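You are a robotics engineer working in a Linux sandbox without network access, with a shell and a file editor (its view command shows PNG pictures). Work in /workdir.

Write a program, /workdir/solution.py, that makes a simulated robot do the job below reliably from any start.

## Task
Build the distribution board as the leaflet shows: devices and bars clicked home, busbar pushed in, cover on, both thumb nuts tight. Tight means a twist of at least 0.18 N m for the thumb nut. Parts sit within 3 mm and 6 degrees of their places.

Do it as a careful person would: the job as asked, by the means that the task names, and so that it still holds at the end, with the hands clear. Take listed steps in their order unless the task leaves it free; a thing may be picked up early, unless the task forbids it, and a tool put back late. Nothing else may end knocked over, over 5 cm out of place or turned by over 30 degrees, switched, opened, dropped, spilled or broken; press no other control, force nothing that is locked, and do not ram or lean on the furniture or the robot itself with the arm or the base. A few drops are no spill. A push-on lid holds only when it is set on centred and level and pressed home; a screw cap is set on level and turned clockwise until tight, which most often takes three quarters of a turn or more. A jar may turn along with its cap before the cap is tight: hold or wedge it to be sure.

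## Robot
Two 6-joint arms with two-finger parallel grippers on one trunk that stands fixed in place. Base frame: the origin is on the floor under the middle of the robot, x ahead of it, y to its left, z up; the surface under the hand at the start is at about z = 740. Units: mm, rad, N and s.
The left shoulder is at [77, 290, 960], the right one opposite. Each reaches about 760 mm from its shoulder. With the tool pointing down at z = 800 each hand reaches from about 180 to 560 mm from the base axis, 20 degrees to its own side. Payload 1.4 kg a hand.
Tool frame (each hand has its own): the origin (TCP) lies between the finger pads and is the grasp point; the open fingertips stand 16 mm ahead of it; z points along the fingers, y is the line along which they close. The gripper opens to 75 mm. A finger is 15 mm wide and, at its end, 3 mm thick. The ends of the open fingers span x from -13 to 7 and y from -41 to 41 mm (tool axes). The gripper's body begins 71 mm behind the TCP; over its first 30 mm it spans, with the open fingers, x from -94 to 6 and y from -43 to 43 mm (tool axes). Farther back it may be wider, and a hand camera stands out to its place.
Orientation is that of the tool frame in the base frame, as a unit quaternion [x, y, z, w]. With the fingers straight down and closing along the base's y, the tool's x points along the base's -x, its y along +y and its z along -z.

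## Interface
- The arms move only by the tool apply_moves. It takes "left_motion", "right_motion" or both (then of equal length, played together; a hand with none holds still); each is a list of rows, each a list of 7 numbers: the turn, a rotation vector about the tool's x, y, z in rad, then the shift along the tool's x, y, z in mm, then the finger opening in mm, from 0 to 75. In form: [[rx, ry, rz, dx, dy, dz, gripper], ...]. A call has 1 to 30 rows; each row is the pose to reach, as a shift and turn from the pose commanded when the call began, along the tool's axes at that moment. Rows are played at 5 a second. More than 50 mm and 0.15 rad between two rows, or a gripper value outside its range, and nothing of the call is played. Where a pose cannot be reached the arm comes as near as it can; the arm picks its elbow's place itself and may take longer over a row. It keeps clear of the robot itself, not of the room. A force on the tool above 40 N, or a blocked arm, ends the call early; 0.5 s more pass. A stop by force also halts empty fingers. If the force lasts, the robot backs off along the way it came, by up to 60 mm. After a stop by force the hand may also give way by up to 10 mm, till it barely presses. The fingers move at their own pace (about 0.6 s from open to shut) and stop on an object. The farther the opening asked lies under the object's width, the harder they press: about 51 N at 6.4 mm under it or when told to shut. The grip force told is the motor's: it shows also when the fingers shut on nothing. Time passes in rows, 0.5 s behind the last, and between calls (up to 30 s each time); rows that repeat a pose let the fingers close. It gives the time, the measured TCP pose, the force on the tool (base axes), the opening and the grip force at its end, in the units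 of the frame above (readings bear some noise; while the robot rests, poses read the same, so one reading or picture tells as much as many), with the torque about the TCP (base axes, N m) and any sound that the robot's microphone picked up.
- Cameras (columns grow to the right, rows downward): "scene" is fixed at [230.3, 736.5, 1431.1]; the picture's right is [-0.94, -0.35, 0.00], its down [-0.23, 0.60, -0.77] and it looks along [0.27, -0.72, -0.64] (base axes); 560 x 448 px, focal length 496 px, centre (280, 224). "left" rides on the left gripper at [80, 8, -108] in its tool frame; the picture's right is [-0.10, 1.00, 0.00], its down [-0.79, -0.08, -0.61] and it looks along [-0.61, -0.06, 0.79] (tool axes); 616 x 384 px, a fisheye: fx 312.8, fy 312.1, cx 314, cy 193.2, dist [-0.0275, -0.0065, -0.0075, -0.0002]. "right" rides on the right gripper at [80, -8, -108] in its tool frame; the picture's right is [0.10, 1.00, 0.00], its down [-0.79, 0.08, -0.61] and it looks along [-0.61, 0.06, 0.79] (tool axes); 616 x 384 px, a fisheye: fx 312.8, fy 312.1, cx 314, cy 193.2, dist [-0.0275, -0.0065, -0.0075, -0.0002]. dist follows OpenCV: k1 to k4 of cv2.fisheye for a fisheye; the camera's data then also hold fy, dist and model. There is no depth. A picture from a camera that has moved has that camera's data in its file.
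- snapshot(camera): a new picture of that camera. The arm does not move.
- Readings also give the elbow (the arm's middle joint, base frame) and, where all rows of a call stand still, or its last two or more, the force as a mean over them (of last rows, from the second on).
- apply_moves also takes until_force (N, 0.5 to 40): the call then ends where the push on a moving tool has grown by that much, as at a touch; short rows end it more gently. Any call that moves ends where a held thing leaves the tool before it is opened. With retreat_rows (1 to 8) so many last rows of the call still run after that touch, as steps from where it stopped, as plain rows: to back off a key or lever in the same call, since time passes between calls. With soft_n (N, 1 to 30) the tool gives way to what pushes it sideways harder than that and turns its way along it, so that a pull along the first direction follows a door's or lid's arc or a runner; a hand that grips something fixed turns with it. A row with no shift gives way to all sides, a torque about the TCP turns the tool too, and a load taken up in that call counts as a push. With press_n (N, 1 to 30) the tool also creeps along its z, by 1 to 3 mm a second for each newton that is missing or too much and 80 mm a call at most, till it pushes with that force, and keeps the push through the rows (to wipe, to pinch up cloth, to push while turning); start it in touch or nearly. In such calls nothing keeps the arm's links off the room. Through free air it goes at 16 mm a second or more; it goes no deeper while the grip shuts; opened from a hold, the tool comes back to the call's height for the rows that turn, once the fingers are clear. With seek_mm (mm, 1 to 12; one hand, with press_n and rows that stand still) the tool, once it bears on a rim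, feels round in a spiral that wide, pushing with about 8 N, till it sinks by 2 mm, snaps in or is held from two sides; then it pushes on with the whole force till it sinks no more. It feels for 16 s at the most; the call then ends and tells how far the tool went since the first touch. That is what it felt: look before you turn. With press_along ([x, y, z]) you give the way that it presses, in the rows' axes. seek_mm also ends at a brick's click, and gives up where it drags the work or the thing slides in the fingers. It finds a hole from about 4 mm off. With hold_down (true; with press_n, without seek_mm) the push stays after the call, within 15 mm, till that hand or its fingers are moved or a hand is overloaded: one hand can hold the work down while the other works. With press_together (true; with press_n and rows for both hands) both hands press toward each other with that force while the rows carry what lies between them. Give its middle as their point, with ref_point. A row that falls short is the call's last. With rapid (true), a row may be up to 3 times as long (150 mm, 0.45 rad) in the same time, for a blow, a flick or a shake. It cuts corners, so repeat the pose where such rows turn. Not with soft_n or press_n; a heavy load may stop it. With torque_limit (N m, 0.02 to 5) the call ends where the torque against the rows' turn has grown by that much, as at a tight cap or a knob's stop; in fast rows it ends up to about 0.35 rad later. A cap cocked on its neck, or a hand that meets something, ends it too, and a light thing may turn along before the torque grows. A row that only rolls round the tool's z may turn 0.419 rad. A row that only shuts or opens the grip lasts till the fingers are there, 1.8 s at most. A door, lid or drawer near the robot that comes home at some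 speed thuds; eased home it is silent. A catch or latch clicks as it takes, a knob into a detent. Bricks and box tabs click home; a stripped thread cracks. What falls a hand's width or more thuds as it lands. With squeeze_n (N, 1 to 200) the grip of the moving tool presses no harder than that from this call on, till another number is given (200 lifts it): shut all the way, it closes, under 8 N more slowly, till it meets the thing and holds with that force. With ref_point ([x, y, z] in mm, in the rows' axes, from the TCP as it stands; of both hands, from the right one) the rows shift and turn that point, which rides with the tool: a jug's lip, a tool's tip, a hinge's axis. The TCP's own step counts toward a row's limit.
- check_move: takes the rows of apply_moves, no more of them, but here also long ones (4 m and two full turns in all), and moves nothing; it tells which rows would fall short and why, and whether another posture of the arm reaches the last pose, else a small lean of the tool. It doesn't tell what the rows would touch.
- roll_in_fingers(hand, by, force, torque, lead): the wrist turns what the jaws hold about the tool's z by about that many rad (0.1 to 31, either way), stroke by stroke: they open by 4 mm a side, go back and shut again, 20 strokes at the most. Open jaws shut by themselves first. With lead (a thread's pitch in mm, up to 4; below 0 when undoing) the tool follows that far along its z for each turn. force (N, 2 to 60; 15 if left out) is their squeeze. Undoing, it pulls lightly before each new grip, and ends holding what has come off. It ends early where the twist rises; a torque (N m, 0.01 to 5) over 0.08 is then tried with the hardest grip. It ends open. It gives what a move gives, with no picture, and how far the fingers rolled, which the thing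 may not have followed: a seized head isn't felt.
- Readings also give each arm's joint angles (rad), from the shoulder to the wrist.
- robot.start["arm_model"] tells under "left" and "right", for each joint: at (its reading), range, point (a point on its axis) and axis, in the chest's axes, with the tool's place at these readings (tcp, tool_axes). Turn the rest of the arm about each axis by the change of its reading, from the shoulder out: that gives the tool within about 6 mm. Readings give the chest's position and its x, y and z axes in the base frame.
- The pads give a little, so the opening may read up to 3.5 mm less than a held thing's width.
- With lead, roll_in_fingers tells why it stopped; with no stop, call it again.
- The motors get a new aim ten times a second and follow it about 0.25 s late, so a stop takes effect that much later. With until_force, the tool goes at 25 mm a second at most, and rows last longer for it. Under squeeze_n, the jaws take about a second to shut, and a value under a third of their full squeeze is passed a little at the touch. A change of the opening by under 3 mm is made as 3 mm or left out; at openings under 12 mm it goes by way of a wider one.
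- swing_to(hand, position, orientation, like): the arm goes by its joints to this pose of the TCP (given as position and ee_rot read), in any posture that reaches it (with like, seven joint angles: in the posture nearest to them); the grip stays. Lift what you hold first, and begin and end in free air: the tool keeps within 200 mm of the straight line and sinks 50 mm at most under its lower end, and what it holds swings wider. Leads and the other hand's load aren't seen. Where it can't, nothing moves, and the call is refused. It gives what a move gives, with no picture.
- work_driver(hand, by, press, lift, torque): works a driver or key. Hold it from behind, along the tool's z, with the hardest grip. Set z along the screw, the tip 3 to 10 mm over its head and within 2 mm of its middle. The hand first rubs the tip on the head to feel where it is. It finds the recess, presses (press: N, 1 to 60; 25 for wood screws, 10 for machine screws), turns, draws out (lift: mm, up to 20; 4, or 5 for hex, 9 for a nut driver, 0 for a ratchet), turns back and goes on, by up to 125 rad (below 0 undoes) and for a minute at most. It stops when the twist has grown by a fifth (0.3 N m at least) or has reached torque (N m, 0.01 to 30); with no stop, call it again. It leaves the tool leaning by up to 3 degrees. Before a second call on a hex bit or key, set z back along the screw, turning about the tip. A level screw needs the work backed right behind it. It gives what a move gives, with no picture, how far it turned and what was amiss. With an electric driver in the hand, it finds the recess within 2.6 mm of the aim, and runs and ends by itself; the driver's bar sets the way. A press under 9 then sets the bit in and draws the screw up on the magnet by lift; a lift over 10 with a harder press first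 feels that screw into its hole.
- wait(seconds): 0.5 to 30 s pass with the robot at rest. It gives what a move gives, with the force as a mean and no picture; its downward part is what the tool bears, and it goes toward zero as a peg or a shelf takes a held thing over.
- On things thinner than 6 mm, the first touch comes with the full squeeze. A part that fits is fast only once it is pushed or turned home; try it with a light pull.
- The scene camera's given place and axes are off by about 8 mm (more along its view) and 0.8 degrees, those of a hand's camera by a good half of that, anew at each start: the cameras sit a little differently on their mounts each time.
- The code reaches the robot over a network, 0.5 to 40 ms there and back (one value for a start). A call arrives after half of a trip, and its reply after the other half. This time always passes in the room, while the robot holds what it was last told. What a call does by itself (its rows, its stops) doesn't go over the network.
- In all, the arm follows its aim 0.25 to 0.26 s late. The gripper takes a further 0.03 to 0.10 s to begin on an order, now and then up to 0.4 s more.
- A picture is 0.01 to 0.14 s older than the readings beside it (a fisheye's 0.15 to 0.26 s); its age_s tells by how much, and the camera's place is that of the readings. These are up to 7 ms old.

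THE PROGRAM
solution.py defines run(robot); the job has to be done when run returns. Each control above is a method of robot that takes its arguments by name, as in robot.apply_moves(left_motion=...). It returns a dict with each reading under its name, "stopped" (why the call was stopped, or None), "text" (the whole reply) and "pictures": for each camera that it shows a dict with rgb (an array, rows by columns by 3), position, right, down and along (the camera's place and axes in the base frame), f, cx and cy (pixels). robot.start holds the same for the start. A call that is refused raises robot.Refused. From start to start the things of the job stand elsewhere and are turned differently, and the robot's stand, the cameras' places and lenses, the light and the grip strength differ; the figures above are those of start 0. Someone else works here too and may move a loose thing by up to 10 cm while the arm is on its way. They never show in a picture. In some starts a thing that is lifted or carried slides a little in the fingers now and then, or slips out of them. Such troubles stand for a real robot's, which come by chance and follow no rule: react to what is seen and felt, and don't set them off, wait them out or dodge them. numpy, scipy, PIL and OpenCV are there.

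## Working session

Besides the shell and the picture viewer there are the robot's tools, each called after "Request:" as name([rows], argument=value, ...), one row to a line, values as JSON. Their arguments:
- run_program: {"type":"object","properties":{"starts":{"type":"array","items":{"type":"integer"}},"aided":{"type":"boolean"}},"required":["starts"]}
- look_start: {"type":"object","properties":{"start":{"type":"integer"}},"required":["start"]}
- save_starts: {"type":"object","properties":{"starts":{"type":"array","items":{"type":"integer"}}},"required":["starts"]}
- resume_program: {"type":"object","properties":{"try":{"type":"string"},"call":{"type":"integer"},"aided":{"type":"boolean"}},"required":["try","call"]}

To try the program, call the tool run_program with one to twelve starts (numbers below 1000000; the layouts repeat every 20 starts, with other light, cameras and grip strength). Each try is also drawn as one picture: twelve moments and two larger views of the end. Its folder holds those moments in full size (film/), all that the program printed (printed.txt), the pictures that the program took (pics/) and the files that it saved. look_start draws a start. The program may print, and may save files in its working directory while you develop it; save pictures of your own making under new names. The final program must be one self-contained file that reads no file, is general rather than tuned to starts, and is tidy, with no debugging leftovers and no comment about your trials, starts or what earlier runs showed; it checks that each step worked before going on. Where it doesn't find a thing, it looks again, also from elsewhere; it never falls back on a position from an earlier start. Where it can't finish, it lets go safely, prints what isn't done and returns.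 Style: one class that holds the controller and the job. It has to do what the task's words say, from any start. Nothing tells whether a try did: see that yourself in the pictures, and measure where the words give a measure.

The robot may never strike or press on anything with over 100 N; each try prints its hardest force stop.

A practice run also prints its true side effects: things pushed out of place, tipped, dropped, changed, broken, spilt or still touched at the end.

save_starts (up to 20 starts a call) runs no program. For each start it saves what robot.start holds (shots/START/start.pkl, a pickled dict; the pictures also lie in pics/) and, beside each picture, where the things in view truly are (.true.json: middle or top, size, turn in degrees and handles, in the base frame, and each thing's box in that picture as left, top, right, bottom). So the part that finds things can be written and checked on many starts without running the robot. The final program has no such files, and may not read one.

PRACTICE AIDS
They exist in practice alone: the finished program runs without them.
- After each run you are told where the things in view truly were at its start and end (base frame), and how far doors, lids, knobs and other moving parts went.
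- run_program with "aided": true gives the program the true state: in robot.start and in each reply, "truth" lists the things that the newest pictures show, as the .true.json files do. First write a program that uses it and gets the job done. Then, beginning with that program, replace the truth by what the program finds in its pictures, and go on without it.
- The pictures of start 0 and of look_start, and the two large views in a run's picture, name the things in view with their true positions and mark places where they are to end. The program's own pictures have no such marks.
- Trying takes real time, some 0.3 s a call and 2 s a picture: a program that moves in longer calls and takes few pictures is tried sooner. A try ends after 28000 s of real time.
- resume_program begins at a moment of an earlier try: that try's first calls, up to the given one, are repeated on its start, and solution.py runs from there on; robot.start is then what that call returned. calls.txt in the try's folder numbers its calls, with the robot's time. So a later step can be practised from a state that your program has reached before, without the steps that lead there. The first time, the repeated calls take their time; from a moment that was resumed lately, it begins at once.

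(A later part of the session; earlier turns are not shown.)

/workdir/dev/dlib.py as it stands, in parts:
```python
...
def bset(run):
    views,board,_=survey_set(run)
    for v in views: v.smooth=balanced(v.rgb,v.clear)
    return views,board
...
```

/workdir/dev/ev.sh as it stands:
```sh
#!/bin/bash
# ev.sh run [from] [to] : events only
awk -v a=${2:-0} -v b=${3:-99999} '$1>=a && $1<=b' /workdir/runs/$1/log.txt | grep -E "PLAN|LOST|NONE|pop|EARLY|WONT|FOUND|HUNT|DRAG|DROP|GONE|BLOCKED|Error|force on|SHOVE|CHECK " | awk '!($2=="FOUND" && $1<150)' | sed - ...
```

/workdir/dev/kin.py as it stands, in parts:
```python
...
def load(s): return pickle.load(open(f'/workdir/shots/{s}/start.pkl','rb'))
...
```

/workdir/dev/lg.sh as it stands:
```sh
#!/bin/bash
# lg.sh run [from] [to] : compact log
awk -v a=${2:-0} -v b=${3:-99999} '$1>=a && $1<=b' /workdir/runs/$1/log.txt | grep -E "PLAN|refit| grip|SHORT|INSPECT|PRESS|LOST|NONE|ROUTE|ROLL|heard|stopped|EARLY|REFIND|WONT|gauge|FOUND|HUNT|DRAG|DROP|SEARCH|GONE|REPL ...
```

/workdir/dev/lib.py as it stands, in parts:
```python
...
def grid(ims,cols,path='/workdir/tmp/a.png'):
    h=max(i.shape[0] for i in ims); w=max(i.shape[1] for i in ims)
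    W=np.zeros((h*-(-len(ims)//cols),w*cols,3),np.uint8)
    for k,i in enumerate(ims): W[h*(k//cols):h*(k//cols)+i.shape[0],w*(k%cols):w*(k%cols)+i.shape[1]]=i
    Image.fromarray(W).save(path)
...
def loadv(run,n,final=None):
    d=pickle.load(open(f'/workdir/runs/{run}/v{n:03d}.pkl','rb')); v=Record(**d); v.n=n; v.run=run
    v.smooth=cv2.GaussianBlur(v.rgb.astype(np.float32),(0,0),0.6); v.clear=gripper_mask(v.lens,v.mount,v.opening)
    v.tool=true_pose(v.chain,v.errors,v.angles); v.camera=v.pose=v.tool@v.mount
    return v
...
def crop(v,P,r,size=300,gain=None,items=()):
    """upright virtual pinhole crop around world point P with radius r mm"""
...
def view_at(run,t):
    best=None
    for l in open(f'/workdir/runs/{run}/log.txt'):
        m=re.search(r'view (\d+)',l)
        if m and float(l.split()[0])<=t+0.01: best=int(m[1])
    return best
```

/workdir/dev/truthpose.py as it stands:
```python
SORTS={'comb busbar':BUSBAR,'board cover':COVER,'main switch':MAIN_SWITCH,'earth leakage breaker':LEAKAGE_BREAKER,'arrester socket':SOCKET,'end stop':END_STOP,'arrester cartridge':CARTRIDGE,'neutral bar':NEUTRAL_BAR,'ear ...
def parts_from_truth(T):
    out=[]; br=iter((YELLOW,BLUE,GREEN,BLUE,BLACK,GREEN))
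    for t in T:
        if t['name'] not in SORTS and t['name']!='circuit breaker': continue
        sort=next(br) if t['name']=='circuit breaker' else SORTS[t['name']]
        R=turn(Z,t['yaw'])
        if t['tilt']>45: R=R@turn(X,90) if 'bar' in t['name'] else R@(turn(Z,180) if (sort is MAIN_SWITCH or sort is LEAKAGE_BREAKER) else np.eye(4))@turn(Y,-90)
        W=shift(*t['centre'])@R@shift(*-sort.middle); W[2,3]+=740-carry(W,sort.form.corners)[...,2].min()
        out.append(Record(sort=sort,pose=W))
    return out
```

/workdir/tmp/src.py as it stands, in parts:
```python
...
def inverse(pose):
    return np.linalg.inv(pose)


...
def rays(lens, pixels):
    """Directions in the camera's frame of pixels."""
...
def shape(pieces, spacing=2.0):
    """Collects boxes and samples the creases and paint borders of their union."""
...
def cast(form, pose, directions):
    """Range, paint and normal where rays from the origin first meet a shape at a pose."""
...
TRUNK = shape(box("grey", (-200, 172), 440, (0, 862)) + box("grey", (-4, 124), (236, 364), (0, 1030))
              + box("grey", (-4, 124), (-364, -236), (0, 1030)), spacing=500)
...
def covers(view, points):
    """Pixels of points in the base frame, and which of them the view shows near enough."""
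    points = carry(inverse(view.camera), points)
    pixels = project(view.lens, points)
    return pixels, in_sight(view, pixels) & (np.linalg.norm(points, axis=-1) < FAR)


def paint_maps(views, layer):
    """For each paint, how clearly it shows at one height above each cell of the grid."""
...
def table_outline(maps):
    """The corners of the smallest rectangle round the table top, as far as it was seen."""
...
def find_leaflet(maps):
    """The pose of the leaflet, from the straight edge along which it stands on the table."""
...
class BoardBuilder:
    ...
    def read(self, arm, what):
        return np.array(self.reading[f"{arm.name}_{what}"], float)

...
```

View /workdir/tmp/a.png

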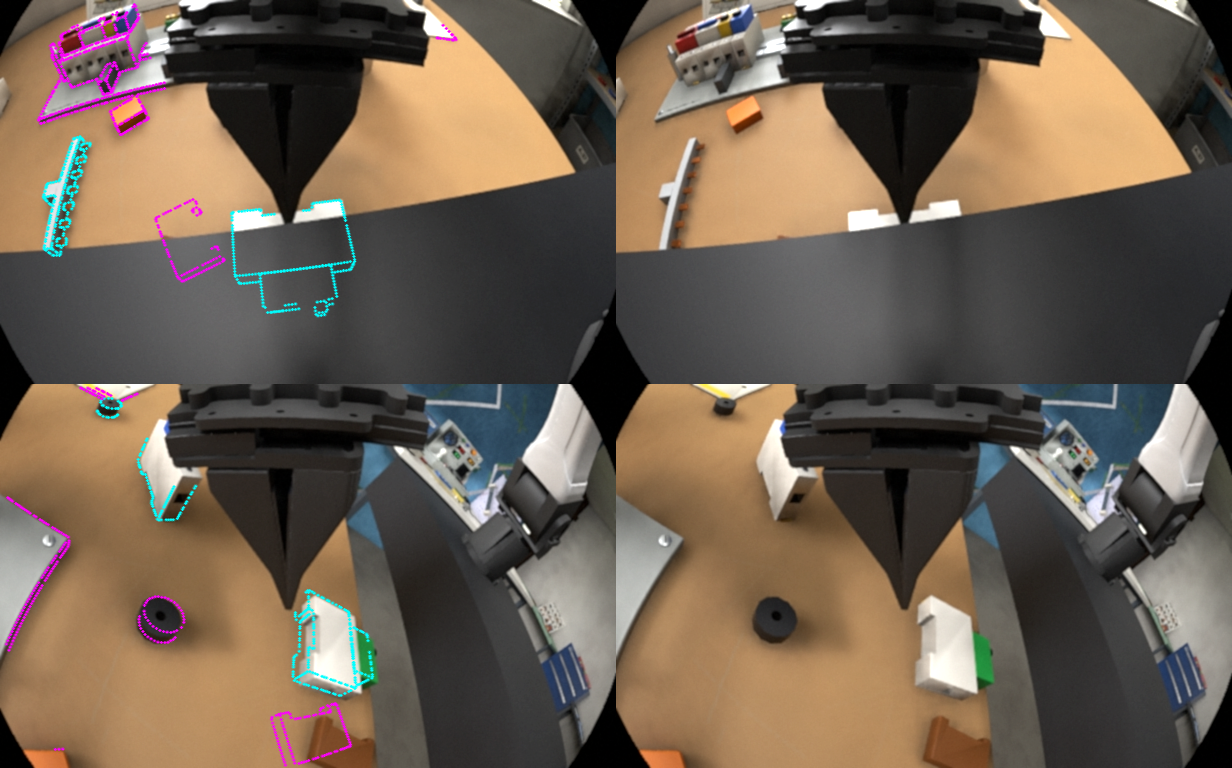

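```bash
cd /workdir && cat > tmp/s1.py <<'E'
exec(open('/workdir/dev/lib.py').read())
r='033_start236'
ims=[]
for n in (178,201,179,180):
    v=loadv(r,n); im=np.clip(v.rgb*1.5,0,255).astype(np.uint8)
    D=rays(v.lens,np.stack(np.indices(im.shape[:2])[::-1],-1).reshape(-1,2))
    reach,_,nm=cast(TRUNK,inverse(v.camera),D)
    m=np.isfinite(reach).reshape(im.shape[:2]); e=m^ndimage.binary_erosion(m); im[e]=(255,0,255); ims.append(im); print(v.camera[:3,3])
grid(ims,2)
E
python tmp/s1.py; sh dev/ev.sh 033_start229 | awk '$1>160' | cut -c1-100 | head -150
```

```text
[ 117.42 -182.8   943.02]
[347.26 -58.04 904.86]
[  66.27 -120.12  990.16]
[275.44 -86.79 926.29]
278.5 EARLY busbar
278.5 PLAN busbar R 12.9 w 16 lean 40 40 at [627 -41 747] [298.6 -263.7 740]
319.5 DROP busbar [153 33 128]
322.8 LOST busbar 0 16
335.6 FOUND busbar [607.5 -179.6 747] [0 0 1] 0.5 0.8
445 PLAN neutral bar R 26 w 56 lean 5 5 at [512 -295 747] [366.9 -208.2 747]
485.8 PLAN neutral bar L 18.6 w 56 lean 50 40 at [360 -202 747] [360 380 740]
519.5 PLAN neutral bar L 3 w 56 lean 30 30 at [359 381 751] seat
552.2 PLAN earth bar L 30.7 w 21.5 lean 25 25 skew -12 at [655 312 747] [366.9 -191.7 747]
574.3 PLAN earth bar R 18.1 w 56 lean 50 40 at [357 -197 747] [280 -320 740]
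604.1 PLAN earth bar R 2.3 w 14 lean 25 25 at [281 -317 751] seat
614.7 DROP earth bar [127 -8 129]
619 LOST earth bar 0 14.0
684.1 FOUND cartridge [418.3 -427.2 746.3] [1 0 0] 0.3 0.3
684.1 FOUND earth bar [476.2 -227.3 747] [0 1 0] 0.6 0.3
684.1 PLAN earth bar R 17.9 w 56 lean 50 40 at [476 -227 747] [280 -320 740]
709.6 PLAN earth bar R 2.3 w 14 lean 25 25 at [281 -317 751] seat
783.3 PLAN earth bar R 2.5 w 56 lean 20 20 at [361 -198 751] seat
829.5 PLAN main switch L 0.8 w 35.4 lean 15 15 at [362 165 778] seat
865.3 PLAN RCD L 1.9 w 44.6 lean 35 35 at [578 217 778] seat
877.2 DROP RCD [-87 22 186]
880.7 LOST RCD 0 44.6
945.7 GONE blue [571.1 165.7 777.5]
945.7 HUNT RCD [519.8 57.8 901.6]  True
945.7 FOUND blue [582.2 223.6 748.8] [1 0 0] 0.4 0.7
945.7 FOUND RCD [565.4 170.8 770.1] [0.9 -0.3 0] 0.7 0.6
945.7 PLAN RCD L 13.8 w 46 lean 24.5 45 at [565 171 770] [244.7 -352.8 757.7]
994.1 PLAN RCD R 5.1 w 44.6 lean 40 50 at [280 -341 758] seat
1033.7 PLAN yellow L 3.8 w 44.6 lean 25 25 at [570 329 778] seat
1047.7 DROP yellow [-56 -58 322]
1053.1 LOST yellow 0 44.6
1115 GONE socket [324.8 38 748.8]
1115 GONE thumb nut [331.7 -60.6 746.2]
1145 FOUND socket [307.2 37.9 748.8] [1 0 0] 0.6 1.0
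1145 FOUND yellow [369.5 -35.5 748.8] [-1 0 0] 0.6 0.8
1145 FOUND thumb nut [316.1 -82.1 746.2] [0 0 1] 0.5 0.5
1145 PLAN yellow L 9.3 w 44.6 lean 35 55 at [370 -36 749] [280 180 740]
1170.2 LOST yellow 0 44.6
1187.9 FOUND yellow [336.1 -46.3 748.8] [1 0 0] 0.7 0.7
1187.9 PLAN yellow L 16.7 w 44.6 lean 10 10 at [336 -46 749] [328.7 415.9 748.8]
1213.4 PLAN yellow L 8.8 w 44.6 lean 30 60 at [298 439 749] [380 -280 740]
1245.9 PLAN yellow R 1.6 w 44.6 lean 20 20 at [379 -281 778] seat
1283.6 PLAN blue L 2.1 w 44.6 lean 30 30 at [453 378 778] seat
1298 DROP blue [-43 -7 187]
1302.5 LOST blue 0 44.6
1365.2 GONE thumb nut [316.1 -82.1 746.2]
1365.2 HUNT blue [491.4 13.7 905.3]  False
1365.2 HUNT thumb nut [316.1 -82.1 746.2]  False
1433 GONE cartridge [418.3 -427.2 746.3]
1433 HUNT blue [491.4 13.7 905.3]  False
1433 HUNT cartridge [418.3 -427.2 746.3]  False
1433 FOUND thumb nut [273.7 -88.1 752.6] [0 1 0] 0.3 0.1
1495.9 HUNT blue [491.4 13.7 905.3]  False
1495.9 HUNT cartridge [418.3 -427.2 746.3]  False
1559.2 HUNT blue [491.4 13.7 905.3]  False
1559.2 HUNT cartridge [418.3 -427.2 746.3]  False
1621.1 HUNT blue [491.4 13.7 905.3]  False
1621.1 HUNT cartridge [418.3 -427.2 746.3]  False
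1692.1 HUNT blue [491.4 13.7 905.3]  False
1692.1 HUNT cartridge [418.3 -427.2 746.3]  False
1692.1 PLAN blue L 24.8 w 46 lean 20 20 at [582 224 749] [398.7 427.5 748.8]
1773 HUNT cartridge [418.3 -427.2 746.3]  False
1846.8 HUNT cartridge [418.3 -427.2 746.3]  False
1925.1 GONE thumb nut [273.7 -88.1 752.6]
1925.1 HUNT blue [491.4 13.7 905.3]  False
1925.1 HUNT cartridge [418.3 -427.2 746.3]  False
1925.1 HUNT thumb nut [273.7 -88.1 752.6]  False
1992.3 HUNT blue [491.4 13.7 905.3]  False
1992.3 HUNT cartridge [418.3 -427.2 746.3]  False
1992.3 HUNT thumb nut [273.7 -88.1 752.6]  False
2056.6 HUNT blue [491.4 13.7 905.3]  False
2056.6 HUNT cartridge [418.3 -427.2 746.3]  False
2056.6 HUNT thumb nut [273.7 -88.1 752.6]  True
2056.6 FOUND thumb nut [273.4 -88 752.6] [0 1 0] 0.3 0.1
2120.9 HUNT blue [491.4 13.7 905.3]  False
2120.9 HUNT cartridge [418.3 -427.2 746.3]  False
2192.3 HUNT blue [491.4 13.7 905.3]  False
2192.3 HUNT cartridge [418.3 -427.2 746.3]  False
2192.3 PLAN blue L 8.7 w 44.6 lean 30 60 at [378 458 749] [380 -280 740]
2274.8 HUNT cartridge [418.3 -427.2 746.3]  False
2349 GONE thumb nut [273.4 -88 752.6]
2349 HUNT cartridge [418.3 -427.2 746.3]  False
2349 HUNT thumb nut [273.4 -88 752.6]  True
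2349 FOUND thumb nut [273 -89.4 749.3] [0.2 -0.9 0] 0.4 0.1
2428 GONE thumb nut [273 -89.4 749.3]
2428 HUNT blue [491.4 13.7 905.3]  False
2428 HUNT cartridge [418.3 -427.2 746.3]  False
2428 HUNT thumb nut [273 -89.4 749.3]  False
2495.2 HUNT blue [491.4 13.7 905.3]  False
2495.2 HUNT cartridge [418.3 -427.2 746.3]  False
2495.2 HUNT thumb nut [273 -89.4 749.3]  True
2495.2 FOUND thumb nut [153.7 -23.3 756.7] [0.9 -0 -0.1] 0.3 0.4
2559.7 GONE thumb nut [153.7 -23.3 756.7]
2559.7 HUNT blue [491.4 13.7 905.3]  False
2559.7 HUNT cartridge [418.3 -427.2 746.3]  False
2559.7 FOUND thumb nut [275.6 -88.1 752.6] [0 1 0] 0.3 0.1
2624.1 HUNT blue [491.4 13.7 905.3]  False
2624.1 HUNT cartridge [418.3 -427.2 746.3]  False
2695.5 HUNT blue [491.4 13.7 905.3]  False
2695.5 HUNT cartridge [418.3 -427.2 746.3]  False
2695.5 PLAN blue R 1.5 w 44.6 lean 20 20 at [379 -279 778] seat
2737.6 LOST blue 0 44.6
2750.1 FOUND blue [318.6 -383 748.8] [1 0 0] 0.7 0.5
2812.9 HUNT blue [491.4 13.7 905.3]  False
2812.9 HUNT cartridge [418.3 -427.2 746.3]  False
2812.9 HUNT blue [398.4 -255.3 912.9]  False
2886.6 GONE thumb nut [275.6 -88.1 752.6]
2886.6 HUNT blue [491.4 13.7 905.3]  False
2886.6 HUNT cartridge [418.3 -427.2 746.3]  False
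2886.6 HUNT blue [398.4 -255.3 912.9]  False
2886.6 HUNT thumb nut [275.6 -88.1 752.6]  True
2886.6 FOUND thumb nut [272.5 -88.6 749.4] [0.9 0.4 -0] 0.4 0.1
2953.3 HUNT blue [491.4 13.7 905.3]  False
2953.3 HUNT cartridge [418.3 -427.2 746.3]  False
2953.3 HUNT blue [398.4 -255.3 912.9]  False
3021 HUNT blue [491.4 13.7 905.3]  False
3021 HUNT cartridge [418.3 -427.2 746.3]  False
3021 HUNT blue [398.4 -255.3 912.9]  False
3092.1 HUNT cartridge [418.3 -427.2 746.3]  False
3092.1 FOUND blue [633.5 122 778] [0 -1 0] 0.3 0.2
3092.1 EARLY thumb nut
3092.1 DRAG thumb nut R [272.5 -88.6 749.4] [-70 -121.2 0] [0 -0 -1]
3182.7 GONE blue [633.5 122 778]
3182.7 HUNT cartridge [418.3 -427.2 746.3]  False
3182.7 HUNT thumb nut [203 -209 749.2]  False
3182.7 HUNT blue [633.5 122 778]  False
3259.2 HUNT cartridge [418.3 -427.2 746.3]  False
3259.2 HUNT thumb nut [203 -209 749.2]  False
3259.2 HUNT blue [633.5 122 778]  False
3325.4 HUNT cartridge [418.3 -427.2 746.3]  False
3325.4 HUNT thumb nut [203 -209 749.2]  False
3325.4 HUNT blue [633.5 122 778]  False
3391.6 HUNT cartridge [418.3 -427.2 746.3]  False
3391.6 HUNT thumb nut [203 -209 749.2]  False
3391.6 HUNT blue [633.5 122 778]  False
3462 HUNT cartridge [418.3 -427.2 746.3]  False
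3462 HUNT thumb nut [203 -209 749.2]  False
3462 HUNT blue [633.5 122 778]  False
3525.3 HUNT cartridge [418.3 -427.2 746.3]  False
3525.3 HUNT thumb nut [203 -209 749.2]  False
3525.3 HUNT blue [633.5 122 778]  False
3525.3 PLAN blue R 14.7 w 46 lean 0 0 at [319 -383 749] [478.7 -312.4 748.8]
3612.9 HUNT blue [633.5 122 778]  False
3689.4 HUNT cartridge [418.3 -427.2 746.3]  False
3689.4 HUNT thumb nut [203 -209 749.2]  False
3689.4 HUNT blue [633.5 122 778]  False
3764.3 HUNT cartridge [418.3 -427.2 746.3]  False
3764.3 HUNT thumb nut [203 -209 749.2]  False
3764.3 HUNT blue [633.5 122 778]  False
3830.4 HUNT cartridge [418.3 -427.2 746.3]  False
```

View /workdir/tmp/a.png

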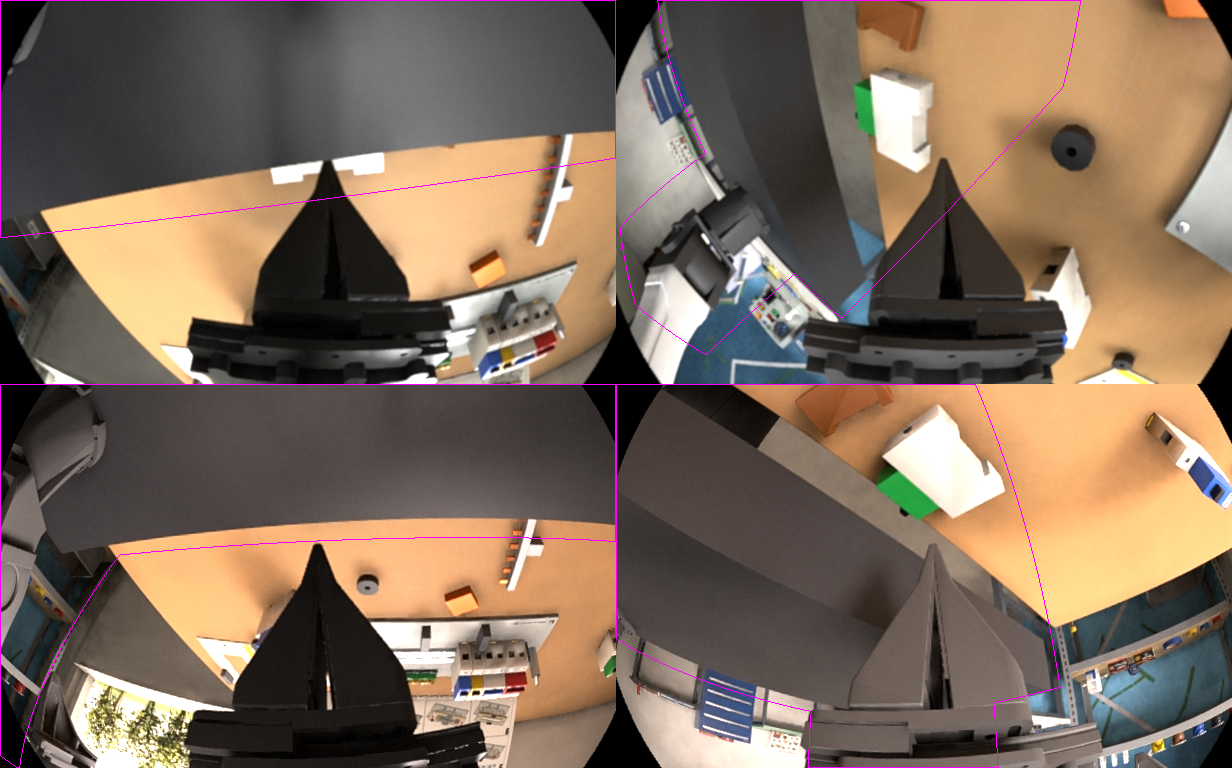

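```bash
cd /workdir && sh dev/lg.sh 033_start229 0 450 | grep -v "refit\|grip" | cut -c1-140 | head -50; python - <<'E'
import json
for t in json.load(open('/workdir/shots/9/pics/000_scene.true.json'))['things']: print(t.get('name'),t.get('middle') or t.get('top'), t.get('turn'))
E
```

```text
114.2 FOUND cover [508.19 -416.27 751.25] [0. 0. 1.] 0.61 0.71
114.2 FOUND arrester socket [324.86 38.01 748.8] [1. 0. 0.] 0.65 0.96
114.2 FOUND RCD [577.65 217.2 777.5] [0. 0. 1.] 0.61 0.75
114.2 FOUND main switch [362.31 164.57 777.5] [0. 0. 1.] 0.67 0.52
114.2 FOUND green br [408.15 216.65 777.5] [0. 0. 1.] 0.67 0.66
114.2 FOUND black br [385.64 315.87 777.5] [0. 0. 1.] 0.62 0.81
114.2 FOUND green br [534.51 282.34 777.5] [0. 0. 1.] 0.62 0.61
114.2 FOUND blue br [452.58 378.39 777.5] [0. 0. 1.] 0.63 0.69
114.2 FOUND busbar [626.92 -41.01 747.] [0. 0. 1.] 0.68 0.59
114.2 FOUND blue br [571.19 165.76 777.5] [0. 0. 1.] 0.65 0.47
114.2 FOUND end stop [555.51 -233.64 744.9] [1. 0. 0.] 0.55 0.43
114.2 FOUND earth bar [655.33 311.81 747.] [0. 1. 0.] 0.61 0.46
114.2 FOUND neutral bar [512.4 -295.06 747.] [0. 1. 0.] 0.62 0.36
114.2 FOUND thumb nut [315.58 -130.81 746.25] [0. 0. 1.] 0.53 0.42
114.2 FOUND thumb nut [331.72 -60.67 746.25] [0. 0. 1.] 0.55 0.48
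114.2 FOUND yellow br [570.01 329.08 777.5] [0. 0. 1.] 0.62 0.65
114.2 SEARCH 0 ['arrester cartridge']
178.5 SEARCH 1 ['arrester cartridge']
232.6 SEARCH 2 ['arrester cartridge']
278.5 EARLY busbar
278.5 PLAN busbar right 12.982292 w 16 lean 40 40 skew 0 at [627. -41. 747.] [298.63 -263.76 740.]
319.5 DROP busbar [153. 33. 128.]
321.4 #239 r 7 err [1.7 0.1 -1.8] F [1.4 -0.2 0.2] heard: thud
322.8 LOST busbar 0.0 16
325.9 SEARCH 0 ['arrester cartridge', 'busbar']
335.6 FOUND busbar [607.54 -179.68 747.] [0. 0. 1.] 0.59 0.87
335.6 SEARCH 1 ['arrester cartridge']
390.3 SEARCH 2 ['arrester cartridge']
445.0 PLAN neutral bar right 26.035675 w 56 lean 5 5 skew 0 at [512. -295. 747.] [366.91 -208.23 747.]
comb busbar None None
board cover None None
main switch None None
earth leakage breaker None None
circuit breaker None None
circuit breaker None None
circuit breaker None None
circuit breaker None None
circuit breaker None None
circuit breaker None None
arrester socket None None
end stop None None
arrester cartridge None None
neutral bar None None
earth bar None None
thumb nut None None
```

```bash
cd /workdir && cat > tmp/s1.py <<'E'
exec(open('/workdir/dev/dlib.py').read())
r='033_start229'
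views,board=bset(r)
v=views[5]
for t in views[-1].truth or []: print(t)
for v in views:
    for t in v.truth or []:
        if 'cartr' in t['name']: print(v.n,t); break
E
python tmp/s1.py | cut -c1-200 | tail -30; cat dev/dettest2.py
```

```text
{'name': 'thumb nut', 'centre': [315.0, -131.0, 746.0], 'size': [26.0, 26.0, 13.0], 'yaw': -113.0, 'tilt': 0, 'foot_top_z': [740.0, 753.0]}
2 {'name': 'arrester cartridge', 'centre': [737.0, -284.0, 747.0], 'size': [13.0, 34.0, 32.0], 'yaw': 35.0, 'tilt': 90, 'foot_top_z': [740.0, 753.0]}
3 {'name': 'arrester cartridge', 'centre': [737.0, -284.0, 747.0], 'size': [13.0, 34.0, 32.0], 'yaw': 35.0, 'tilt': 90, 'foot_top_z': [740.0, 753.0]}
4 {'name': 'arrester cartridge', 'centre': [737.0, -284.0, 747.0], 'size': [13.0, 34.0, 32.0], 'yaw': 35.0, 'tilt': 90, 'foot_top_z': [740.0, 753.0]}
5 {'name': 'arrester cartridge', 'centre': [737.0, -284.0, 747.0], 'size': [13.0, 34.0, 32.0], 'yaw': 35.0, 'tilt': 90, 'foot_top_z': [740.0, 753.0]}
6 {'name': 'arrester cartridge', 'centre': [737.0, -284.0, 747.0], 'size': [13.0, 34.0, 32.0], 'yaw': 35.0, 'tilt': 90, 'foot_top_z': [740.0, 753.0]}
7 {'name': 'arrester cartridge', 'centre': [737.0, -284.0, 747.0], 'size': [13.0, 34.0, 32.0], 'yaw': 35.0, 'tilt': 90, 'foot_top_z': [740.0, 753.0]}
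8 {'name': 'arrester cartridge', 'centre': [737.0, -284.0, 747.0], 'size': [13.0, 34.0, 32.0], 'yaw': 35.0, 'tilt': 90, 'foot_top_z': [740.0, 753.0]}
9 {'name': 'arrester cartridge', 'centre': [737.0, -284.0, 747.0], 'size': [13.0, 34.0, 32.0], 'yaw': 35.0, 'tilt': 90, 'foot_top_z': [740.0, 753.0]}
10 {'name': 'arrester cartridge', 'centre': [737.0, -284.0, 747.0], 'size': [13.0, 34.0, 32.0], 'yaw': 35.0, 'tilt': 90, 'foot_top_z': [740.0, 753.0]}
11 {'name': 'arrester cartridge', 'centre': [737.0, -284.0, 747.0], 'size': [13.0, 34.0, 32.0], 'yaw': 35.0, 'tilt': 90, 'foot_top_z': [740.0, 753.0]}
12 {'name': 'arrester cartridge', 'centre': [737.0, -284.0, 747.0], 'size': [13.0, 34.0, 32.0], 'yaw': 35.0, 'tilt': 90, 'foot_top_z': [740.0, 753.0]}
13 {'name': 'arrester cartridge', 'centre': [737.0, -284.0, 747.0], 'size': [13.0, 34.0, 32.0], 'yaw': 35.0, 'tilt': 90, 'foot_top_z': [740.0, 753.0]}
14 {'name': 'arrester cartridge', 'centre': [737.0, -284.0, 747.0], 'size': [13.0, 34.0, 32.0], 'yaw': 35.0, 'tilt': 90, 'foot_top_z': [740.0, 753.0]}
15 {'name': 'arrester cartridge', 'centre': [737.0, -284.0, 747.0], 'size': [13.0, 34.0, 32.0], 'yaw': 35.0, 'tilt': 90, 'foot_top_z': [740.0, 753.0]}
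16 {'name': 'arrester cartridge', 'centre': [737.0, -284.0, 747.0], 'size': [13.0, 34.0, 32.0], 'yaw': 35.0, 'tilt': 90, 'foot_top_z': [740.0, 753.0]}
19 {'name': 'arrester cartridge', 'centre': [737.0, -284.0, 747.0], 'size': [13.0, 34.0, 32.0], 'yaw': 35.0, 'tilt': 90, 'foot_top_z': [740.0, 753.0]}
20 {'name': 'arrester cartridge', 'centre': [737.0, -284.0, 747.0], 'size': [13.0, 34.0, 32.0], 'yaw': 35.0, 'tilt': 90, 'foot_top_z': [740.0, 753.0]}
21 {'name': 'arrester cartridge', 'centre': [737.0, -284.0, 747.0], 'size': [13.0, 34.0, 32.0], 'yaw': 35.0, 'tilt': 90, 'foot_top_z': [740.0, 753.0]}
22 {'name': 'arrester cartridge', 'centre': [737.0, -284.0, 747.0], 'size': [13.0, 34.0, 32.0], 'yaw': 35.0, 'tilt': 90, 'foot_top_z': [740.0, 753.0]}
23 {'name': 'arrester cartridge', 'centre': [737.0, -284.0, 747.0], 'size': [13.0, 34.0, 32.0], 'yaw': 35.0, 'tilt': 90, 'foot_top_z': [740.0, 753.0]}
24 {'name': 'arrester cartridge', 'centre': [737.0, -284.0, 747.0], 'size': [13.0, 34.0, 32.0], 'yaw': 35.0, 'tilt': 90, 'foot_top_z': [740.0, 753.0]}
25 {'name': 'arrester cartridge', 'centre': [737.0, -284.0, 747.0], 'size': [13.0, 34.0, 32.0], 'yaw': 35.0, 'tilt': 90, 'foot_top_z': [740.0, 753.0]}
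26 {'name': 'arrester cartridge', 'centre': [737.0, -284.0, 747.0], 'size': [13.0, 34.0, 32.0], 'yaw': 35.0, 'tilt': 90, 'foot_top_z': [740.0, 753.0]}
27 {'name': 'arrester cartridge', 'centre': [737.0, -284.0, 747.0], 'size': [13.0, 34.0, 32.0], 'yaw': 35.0, 'tilt': 90, 'foot_top_z': [740.0, 753.0]}
28 {'name': 'arrester cartridge', 'centre': [737.0, -284.0, 747.0], 'size': [13.0, 34.0, 32.0], 'yaw': 35.0, 'tilt': 90, 'foot_top_z': [740.0, 753.0]}
29 {'name': 'arrester cartridge', 'centre': [737.0, -284.0, 747.0], 'size': [13.0, 34.0, 32.0], 'yaw': 35.0, 'tilt': 90, 'foot_top_z': [740.0, 753.0]}
30 {'name': 'arrester cartridge', 'centre': [737.0, -284.0, 747.0], 'size': [13.0, 34.0, 32.0], 'yaw': 35.0, 'tilt': 90, 'foot_top_z': [740.0, 753.0]}
31 {'name': 'arrester cartridge', 'centre': [737.0, -284.0, 747.0], 'size': [13.0, 34.0, 32.0], 'yaw': 35.0, 'tilt': 90, 'foot_top_z': [740.0, 753.0]}
32 {'name': 'arrester cartridge', 'centre': [737.0, -284.0, 747.0], 'size': [13.0, 34.0, 32.0], 'yaw': 35.0, 'tilt': 90, 'foot_top_z': [740.0, 753.0]}
# detection on the first survey of full runs; compares with the layout's truth
exec(open('/workdir/dev/dlib.py').read())
import time
for run in sys.argv[1:]:
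    n=0
    for l in open(f'/workdir/runs/{run}/log.txt'):
        if 'SURVEYED' in l: break
        n+=' view ' in l
    views,board,T=survey_set(run,n)
    for v in views: v.smooth=balanced(v.rgb,v.clear)
    maps=np.array([paint_maps(views,l) for l in range(12)]); t1=time.time(); SEEN.clear()
    out=table_outline(maps); leaf=find_leaflet(maps)
    G=GRID.reshape(-1,3); cells=np.flatnonzero(maps[0,0].ravel()<0.8); cells=cells[within(out,G[cells])>8]
    known=[(BOARD,board),(LEAFLET_STAND,leaf)]
    found=detect(views,maps,out,[s for s,_ in LEAFLET],known); txt=[]
    for b in SEEN:
        tp=min(T,key=lambda p:np.linalg.norm(middle_of(p)-middle_of(b))); d=np.linalg.norm(middle_of(tp)-middle_of(b)); ang=min(apart(tp.pose@w,b.pose)[1] for w in tp.sort.twins)
        good=plausible(b); right=b.sort is NUT and b.edges>0.45 or tp.sort is b.sort and d<20 and (ang<8 or b.sort in (SOCKET,END_STOP))
        if good!=right or (good and (b.edges<0.4 or b.colours<0.3)) or (not good and b.edges>0.25 and b.colours>0.1):
            txt.append('\n  %-22s'%b.sort.name+' %s g %.0f col %.2f edges %.2f n%d '%(middle_of(b)[:2].round(),b.gain,b.colours,b.edges,len(b.sights))+('OK' if right else '?? %s %.0f %.0f'%(tp.sort.name,d,ang))+('' if good else ' REJECT'))
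    print(run,out.round().astype(int).ravel().tolist(),len(found),len(SEEN),'%.0f s'%(time.time()-t1),'min col %.2f'%min(p.colours for p in found),*txt,flush=True)
```

```bash
cd /workdir && python dev/dettest2.py 033_start229 033_start222 033_start234 033_start236; cat > tmp/s1.py <<'E'
exec(open('/workdir/dev/dlib.py').read())
r='033_start229'
views,board=bset(r)
P=np.array([737,-284,747.])
vs=[v for v in views if covers(v,P)[1]]
print([(v.n,np.linalg.norm(v.camera[:3,3]-P).round()) for v in vs])
grid([crop(v,P,70,250) for v in vs][:10],5)
maps=np.array([paint_maps(views,l) for l in range(2)]); print(table_outline(maps), find_leaflet(maps))
E
python tmp/s1.py
```

```text
033_start229 [152, -544, 896, -544, 896, 756, 152, 756] 16 22 25 s min col 0.36
033_start222 [140, -544, 896, -544, 896, 756, 140, 756] 17 17 16 s min col 0.35
033_start234 [152, -492, 896, -492, 896, 756, 152, 756] 17 17 15 s min col 0.46
033_start236 [144, -544, 896, -544, 896, 756, 144, 756] 17 17 19 s min col 0.41
[(3, np.float64(459.0)), (10, np.float64(426.0)), (11, np.float64(369.0)), (14, np.float64(462.0)), (15, np.float64(436.0)), (16, np.float64(362.0))]
[[ 152. -544.]
 [ 896. -544.]
 [ 896.  756.]
 [ 152.  756.]] [[  1.     0.05   0.   695.99]
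 [ -0.05   1.     0.   -12.21]
 [  0.     0.     1.   740.  ]
 [  0.     0.     0.     1.  ]]
```

View /workdir/tmp/a.png

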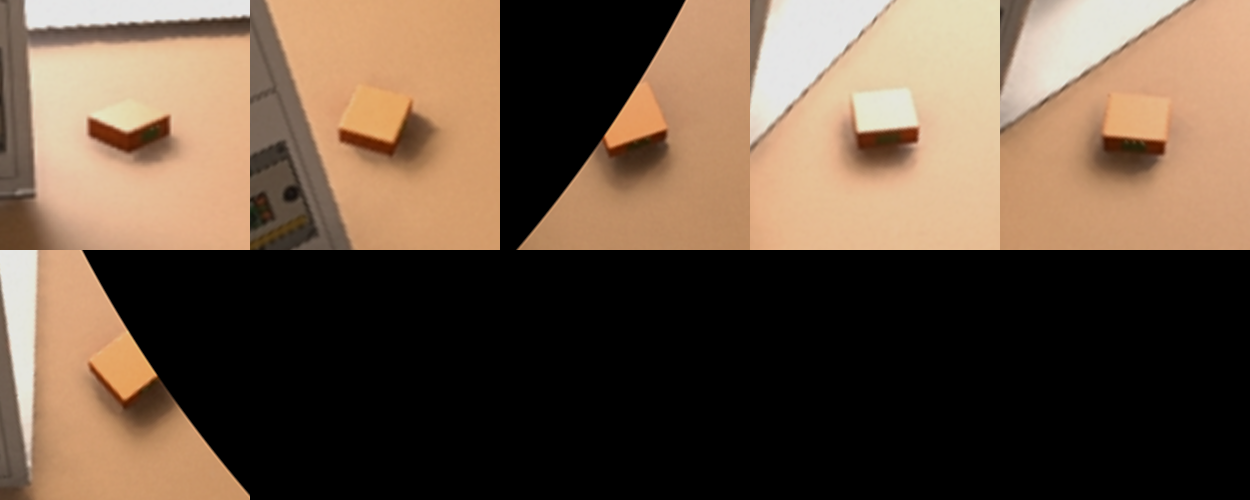

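```bash
cd /workdir && cat > tmp/s1.py <<'E'
exec(open('/workdir/dev/dlib.py').read())
def show(r,t0,t1,P,k=5,rad=70):
    a,b=view_at(r,t0),view_at(r,t1)
    vs=[loadv(r,n) for n in range(a+1,b+1)]
    vs=sorted([v for v in vs if covers(v,P)[1]],key=lambda v:np.linalg.norm(v.camera[:3,3]-P))[:k]
    print(r,P,[(v.n,int(np.linalg.norm(v.camera[:3,3]-P))) for v in vs])
    for v in vs:
        T=[t for t in v.truth or [] if np.linalg.norm(np.array(t['centre'])-P)<60]
        if T: print([(t['name'],t['centre'],t['yaw'],t['tilt']) for t in T]); break
    return [crop(v,P,rad,250) for v in vs]+[np.zeros((250,250,3),np.uint8)]*(k-len(vs))
A=np.array
grid(show('033_start229',619,684,A([418,-427,747.]))+show('033_start229',1302,1433,A([273,-88,752.]),rad=40)+show('033_start229',1302,1433,A([651,121,776.]))+show('033_start222',826,1000,A([547,75,783.]),rad=90),5)
E
python tmp/s1.py
```

```text
033_start229 [ 418. -427.  747.] [(120, 224), (117, 225), (121, 226), (118, 226), (119, 227)]
033_start229 [273. -88. 752.] [(210, 307), (191, 311), (209, 350), (211, 355), (197, 366)]
033_start229 [651. 121. 776.] [(196, 284), (199, 330), (205, 341), (191, 353), (194, 363)]
[('circuit breaker', [651.0, 121.0, 776.0], -93.0, 127)]
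033_start222 [547.  75. 783.] [(105, 208), (135, 232), (109, 233), (122, 255), (102, 275)]
[('main switch', [495.0, 56.0, 788.0], -90.0, 0), ('circuit breaker', [547.0, 75.0, 783.0], 3.0, 158), ('neutral bar', [559.0, 25.0, 759.0], 90.0, 0)]
```

View /workdir/tmp/a.png

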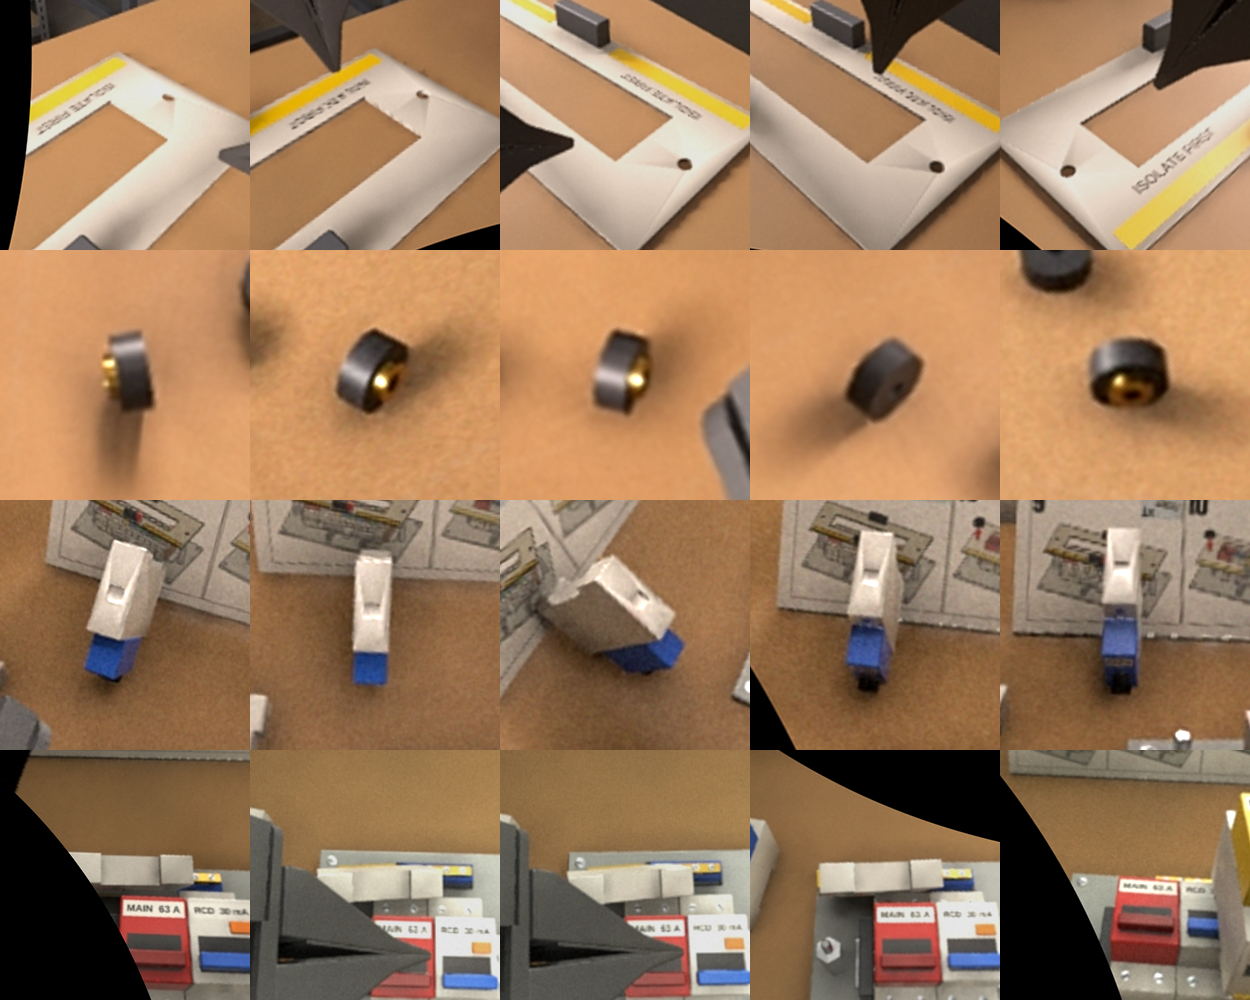

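```bash
cd /workdir && sh dev/ev.sh 033_start229 3830 | grep -v "False" | cut -c1-100 | tail -12; grep -n "INSPECT" runs/033_start229/log.txt | cut -c1-120; echo; sh dev/lg.sh 033_start234 1860 | cut -c1-130 | head -60
```

```text
3830.4 HUNT thumb nut [203 -209 749.2]  True
3830.4 FOUND thumb nut [264.4 -94.9 752.6] [0 1 0] 0.4 0.1
4031.4 PLAN blue R 6.9 w 44.6 lean 50 40 at [460 -280 749] seat
4101.9 PLAN green L 3 w 44.6 lean 30 30 at [535 282 778] seat
4178.5 DRAG green L [408.1 216.6 777.5] [-131.5 47.8 0] [-0 -0 -1]
517:552.2 INSPECT neutral bar 0.55 116.50 [-0.13 -0.14  0.78 -0.71 -0.19 -0.06]
880:816.0 INSPECT earth bar 0.50 120.50 [-0.34 -0.16  1.97 -1.09  0.43 -0.19]
965:865.3 INSPECT main switch 0.66 225.50 [ 0.17 -0.26  0.57 -0.07 -0.09  0.2 ]
1154:1033.7 INSPECT earth leakage breaker 0.48 126.50 [-0.14 -0.54  0.42 -0.29  0.58 -1.63]
1423:1283.6 INSPECT yellow breaker 0.59 195.00 [ 0.23 -0.03  0.13  0.01 -0.15 -0.72]
3086:4101.9 INSPECT blue breaker 0.67 146.50 [ 0.73  0.36  1.3   0.34 -0.07 -0.28]
3155:4145.2 INSPECT green breaker 0.67 92.00 [ 2.35  0.08  0.04  0.29  0.51 -0.17]

1865.0 refit busbar 0.69 1.10 280 [-1.01 -0.72 0.63] 0.40
1868.2 refit busbar 0.72 1.08 197.50 [1.31 0.5 0.79] 0.69
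1874.6 DROP busbar [10. -97. 98.]
1880.1 LOST busbar 0.0 16
1883.3 SEARCH 0 ['busbar']
1900.7 HUNT busbar [417.06 11.26 831.81] [(np.float64(0.17), np.float64(0.29)), (np.float64(0.19), np.float64(0.26)), (np.float64(
1900.7 SEARCH 1 ['busbar']
1955.1 HUNT busbar [417.06 11.26 831.81] [(np.float64(0.15), np.float64(0.23)), (np.float64(0.22), np.float64(0.34)), (np.float64(
1955.1 SEARCH 2 ['busbar']
2022.8 HUNT busbar [417.06 11.26 831.81] [(np.float64(0.2), np.float64(0.36)), (np.float64(0.15), np.float64(0.21)), (np.float64(0
2022.8 SEARCH 3 ['busbar']
2076.1 HUNT busbar [417.06 11.26 831.81] [(np.float64(0.21), np.float64(0.21)), (np.float64(0.18), np.float64(0.16)), (np.float64(
2076.1 FOUND busbar [450.01 24.8 793.97] [-0. -0.87 0.49] 0.33 0.37
2076.1 DRAG busbar left [450.01 24.8 793.97] [-107.25 89.99 0.] [0.08 -0.04 -1.]
2107.7 refit busbar 0.33 -0.03 165 [-4.24 0.09 0.86] 0.30
2119.0 SEARCH 0 ['busbar']
2139.1 HUNT busbar [338.56 114.87 794.8] [(np.float64(0.29), np.float64(0.35)), (np.float64(0.25), np.float64(0.2)), (np.float64(0
2139.1 SEARCH 1 ['busbar']
2199.2 HUNT busbar [338.56 114.87 794.8] [(np.float64(0.2), np.float64(0.31)), (np.float64(0.22), np.float64(0.16)), (np.float64(0
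2199.2 SEARCH 2 ['busbar']
2256.5 HUNT busbar [338.56 114.87 794.8] [(np.float64(0.15), np.float64(0.22)), (np.float64(0.21), np.float64(0.16)), (np.float64(
2256.5 SEARCH 3 ['busbar']
2317.6 HUNT busbar [338.56 114.87 794.8] [(np.float64(0.16), np.float64(0.26)), (np.float64(0.2), np.float64(0.18)), (np.float64(0
2317.6 SEARCH 4 ['busbar']
2367.6 HUNT busbar [338.56 114.87 794.8] [(np.float64(0.16), np.float64(0.26)), (np.float64(0.23), np.float64(0.27)), (np.float64(
2367.6 SEARCH 5 ['busbar']
2423.0 HUNT busbar [338.56 114.87 794.8] [(np.float64(0.17), np.float64(0.35)), (np.float64(0.25), np.float64(0.33)), (np.float64(
2423.0 SEARCH 6 ['busbar']
2480.8 HUNT busbar [338.56 114.87 794.8] [(np.float64(0.27), np.float64(0.37)), (np.float64(0.17), np.float64(0.35)), (np.float64(
```

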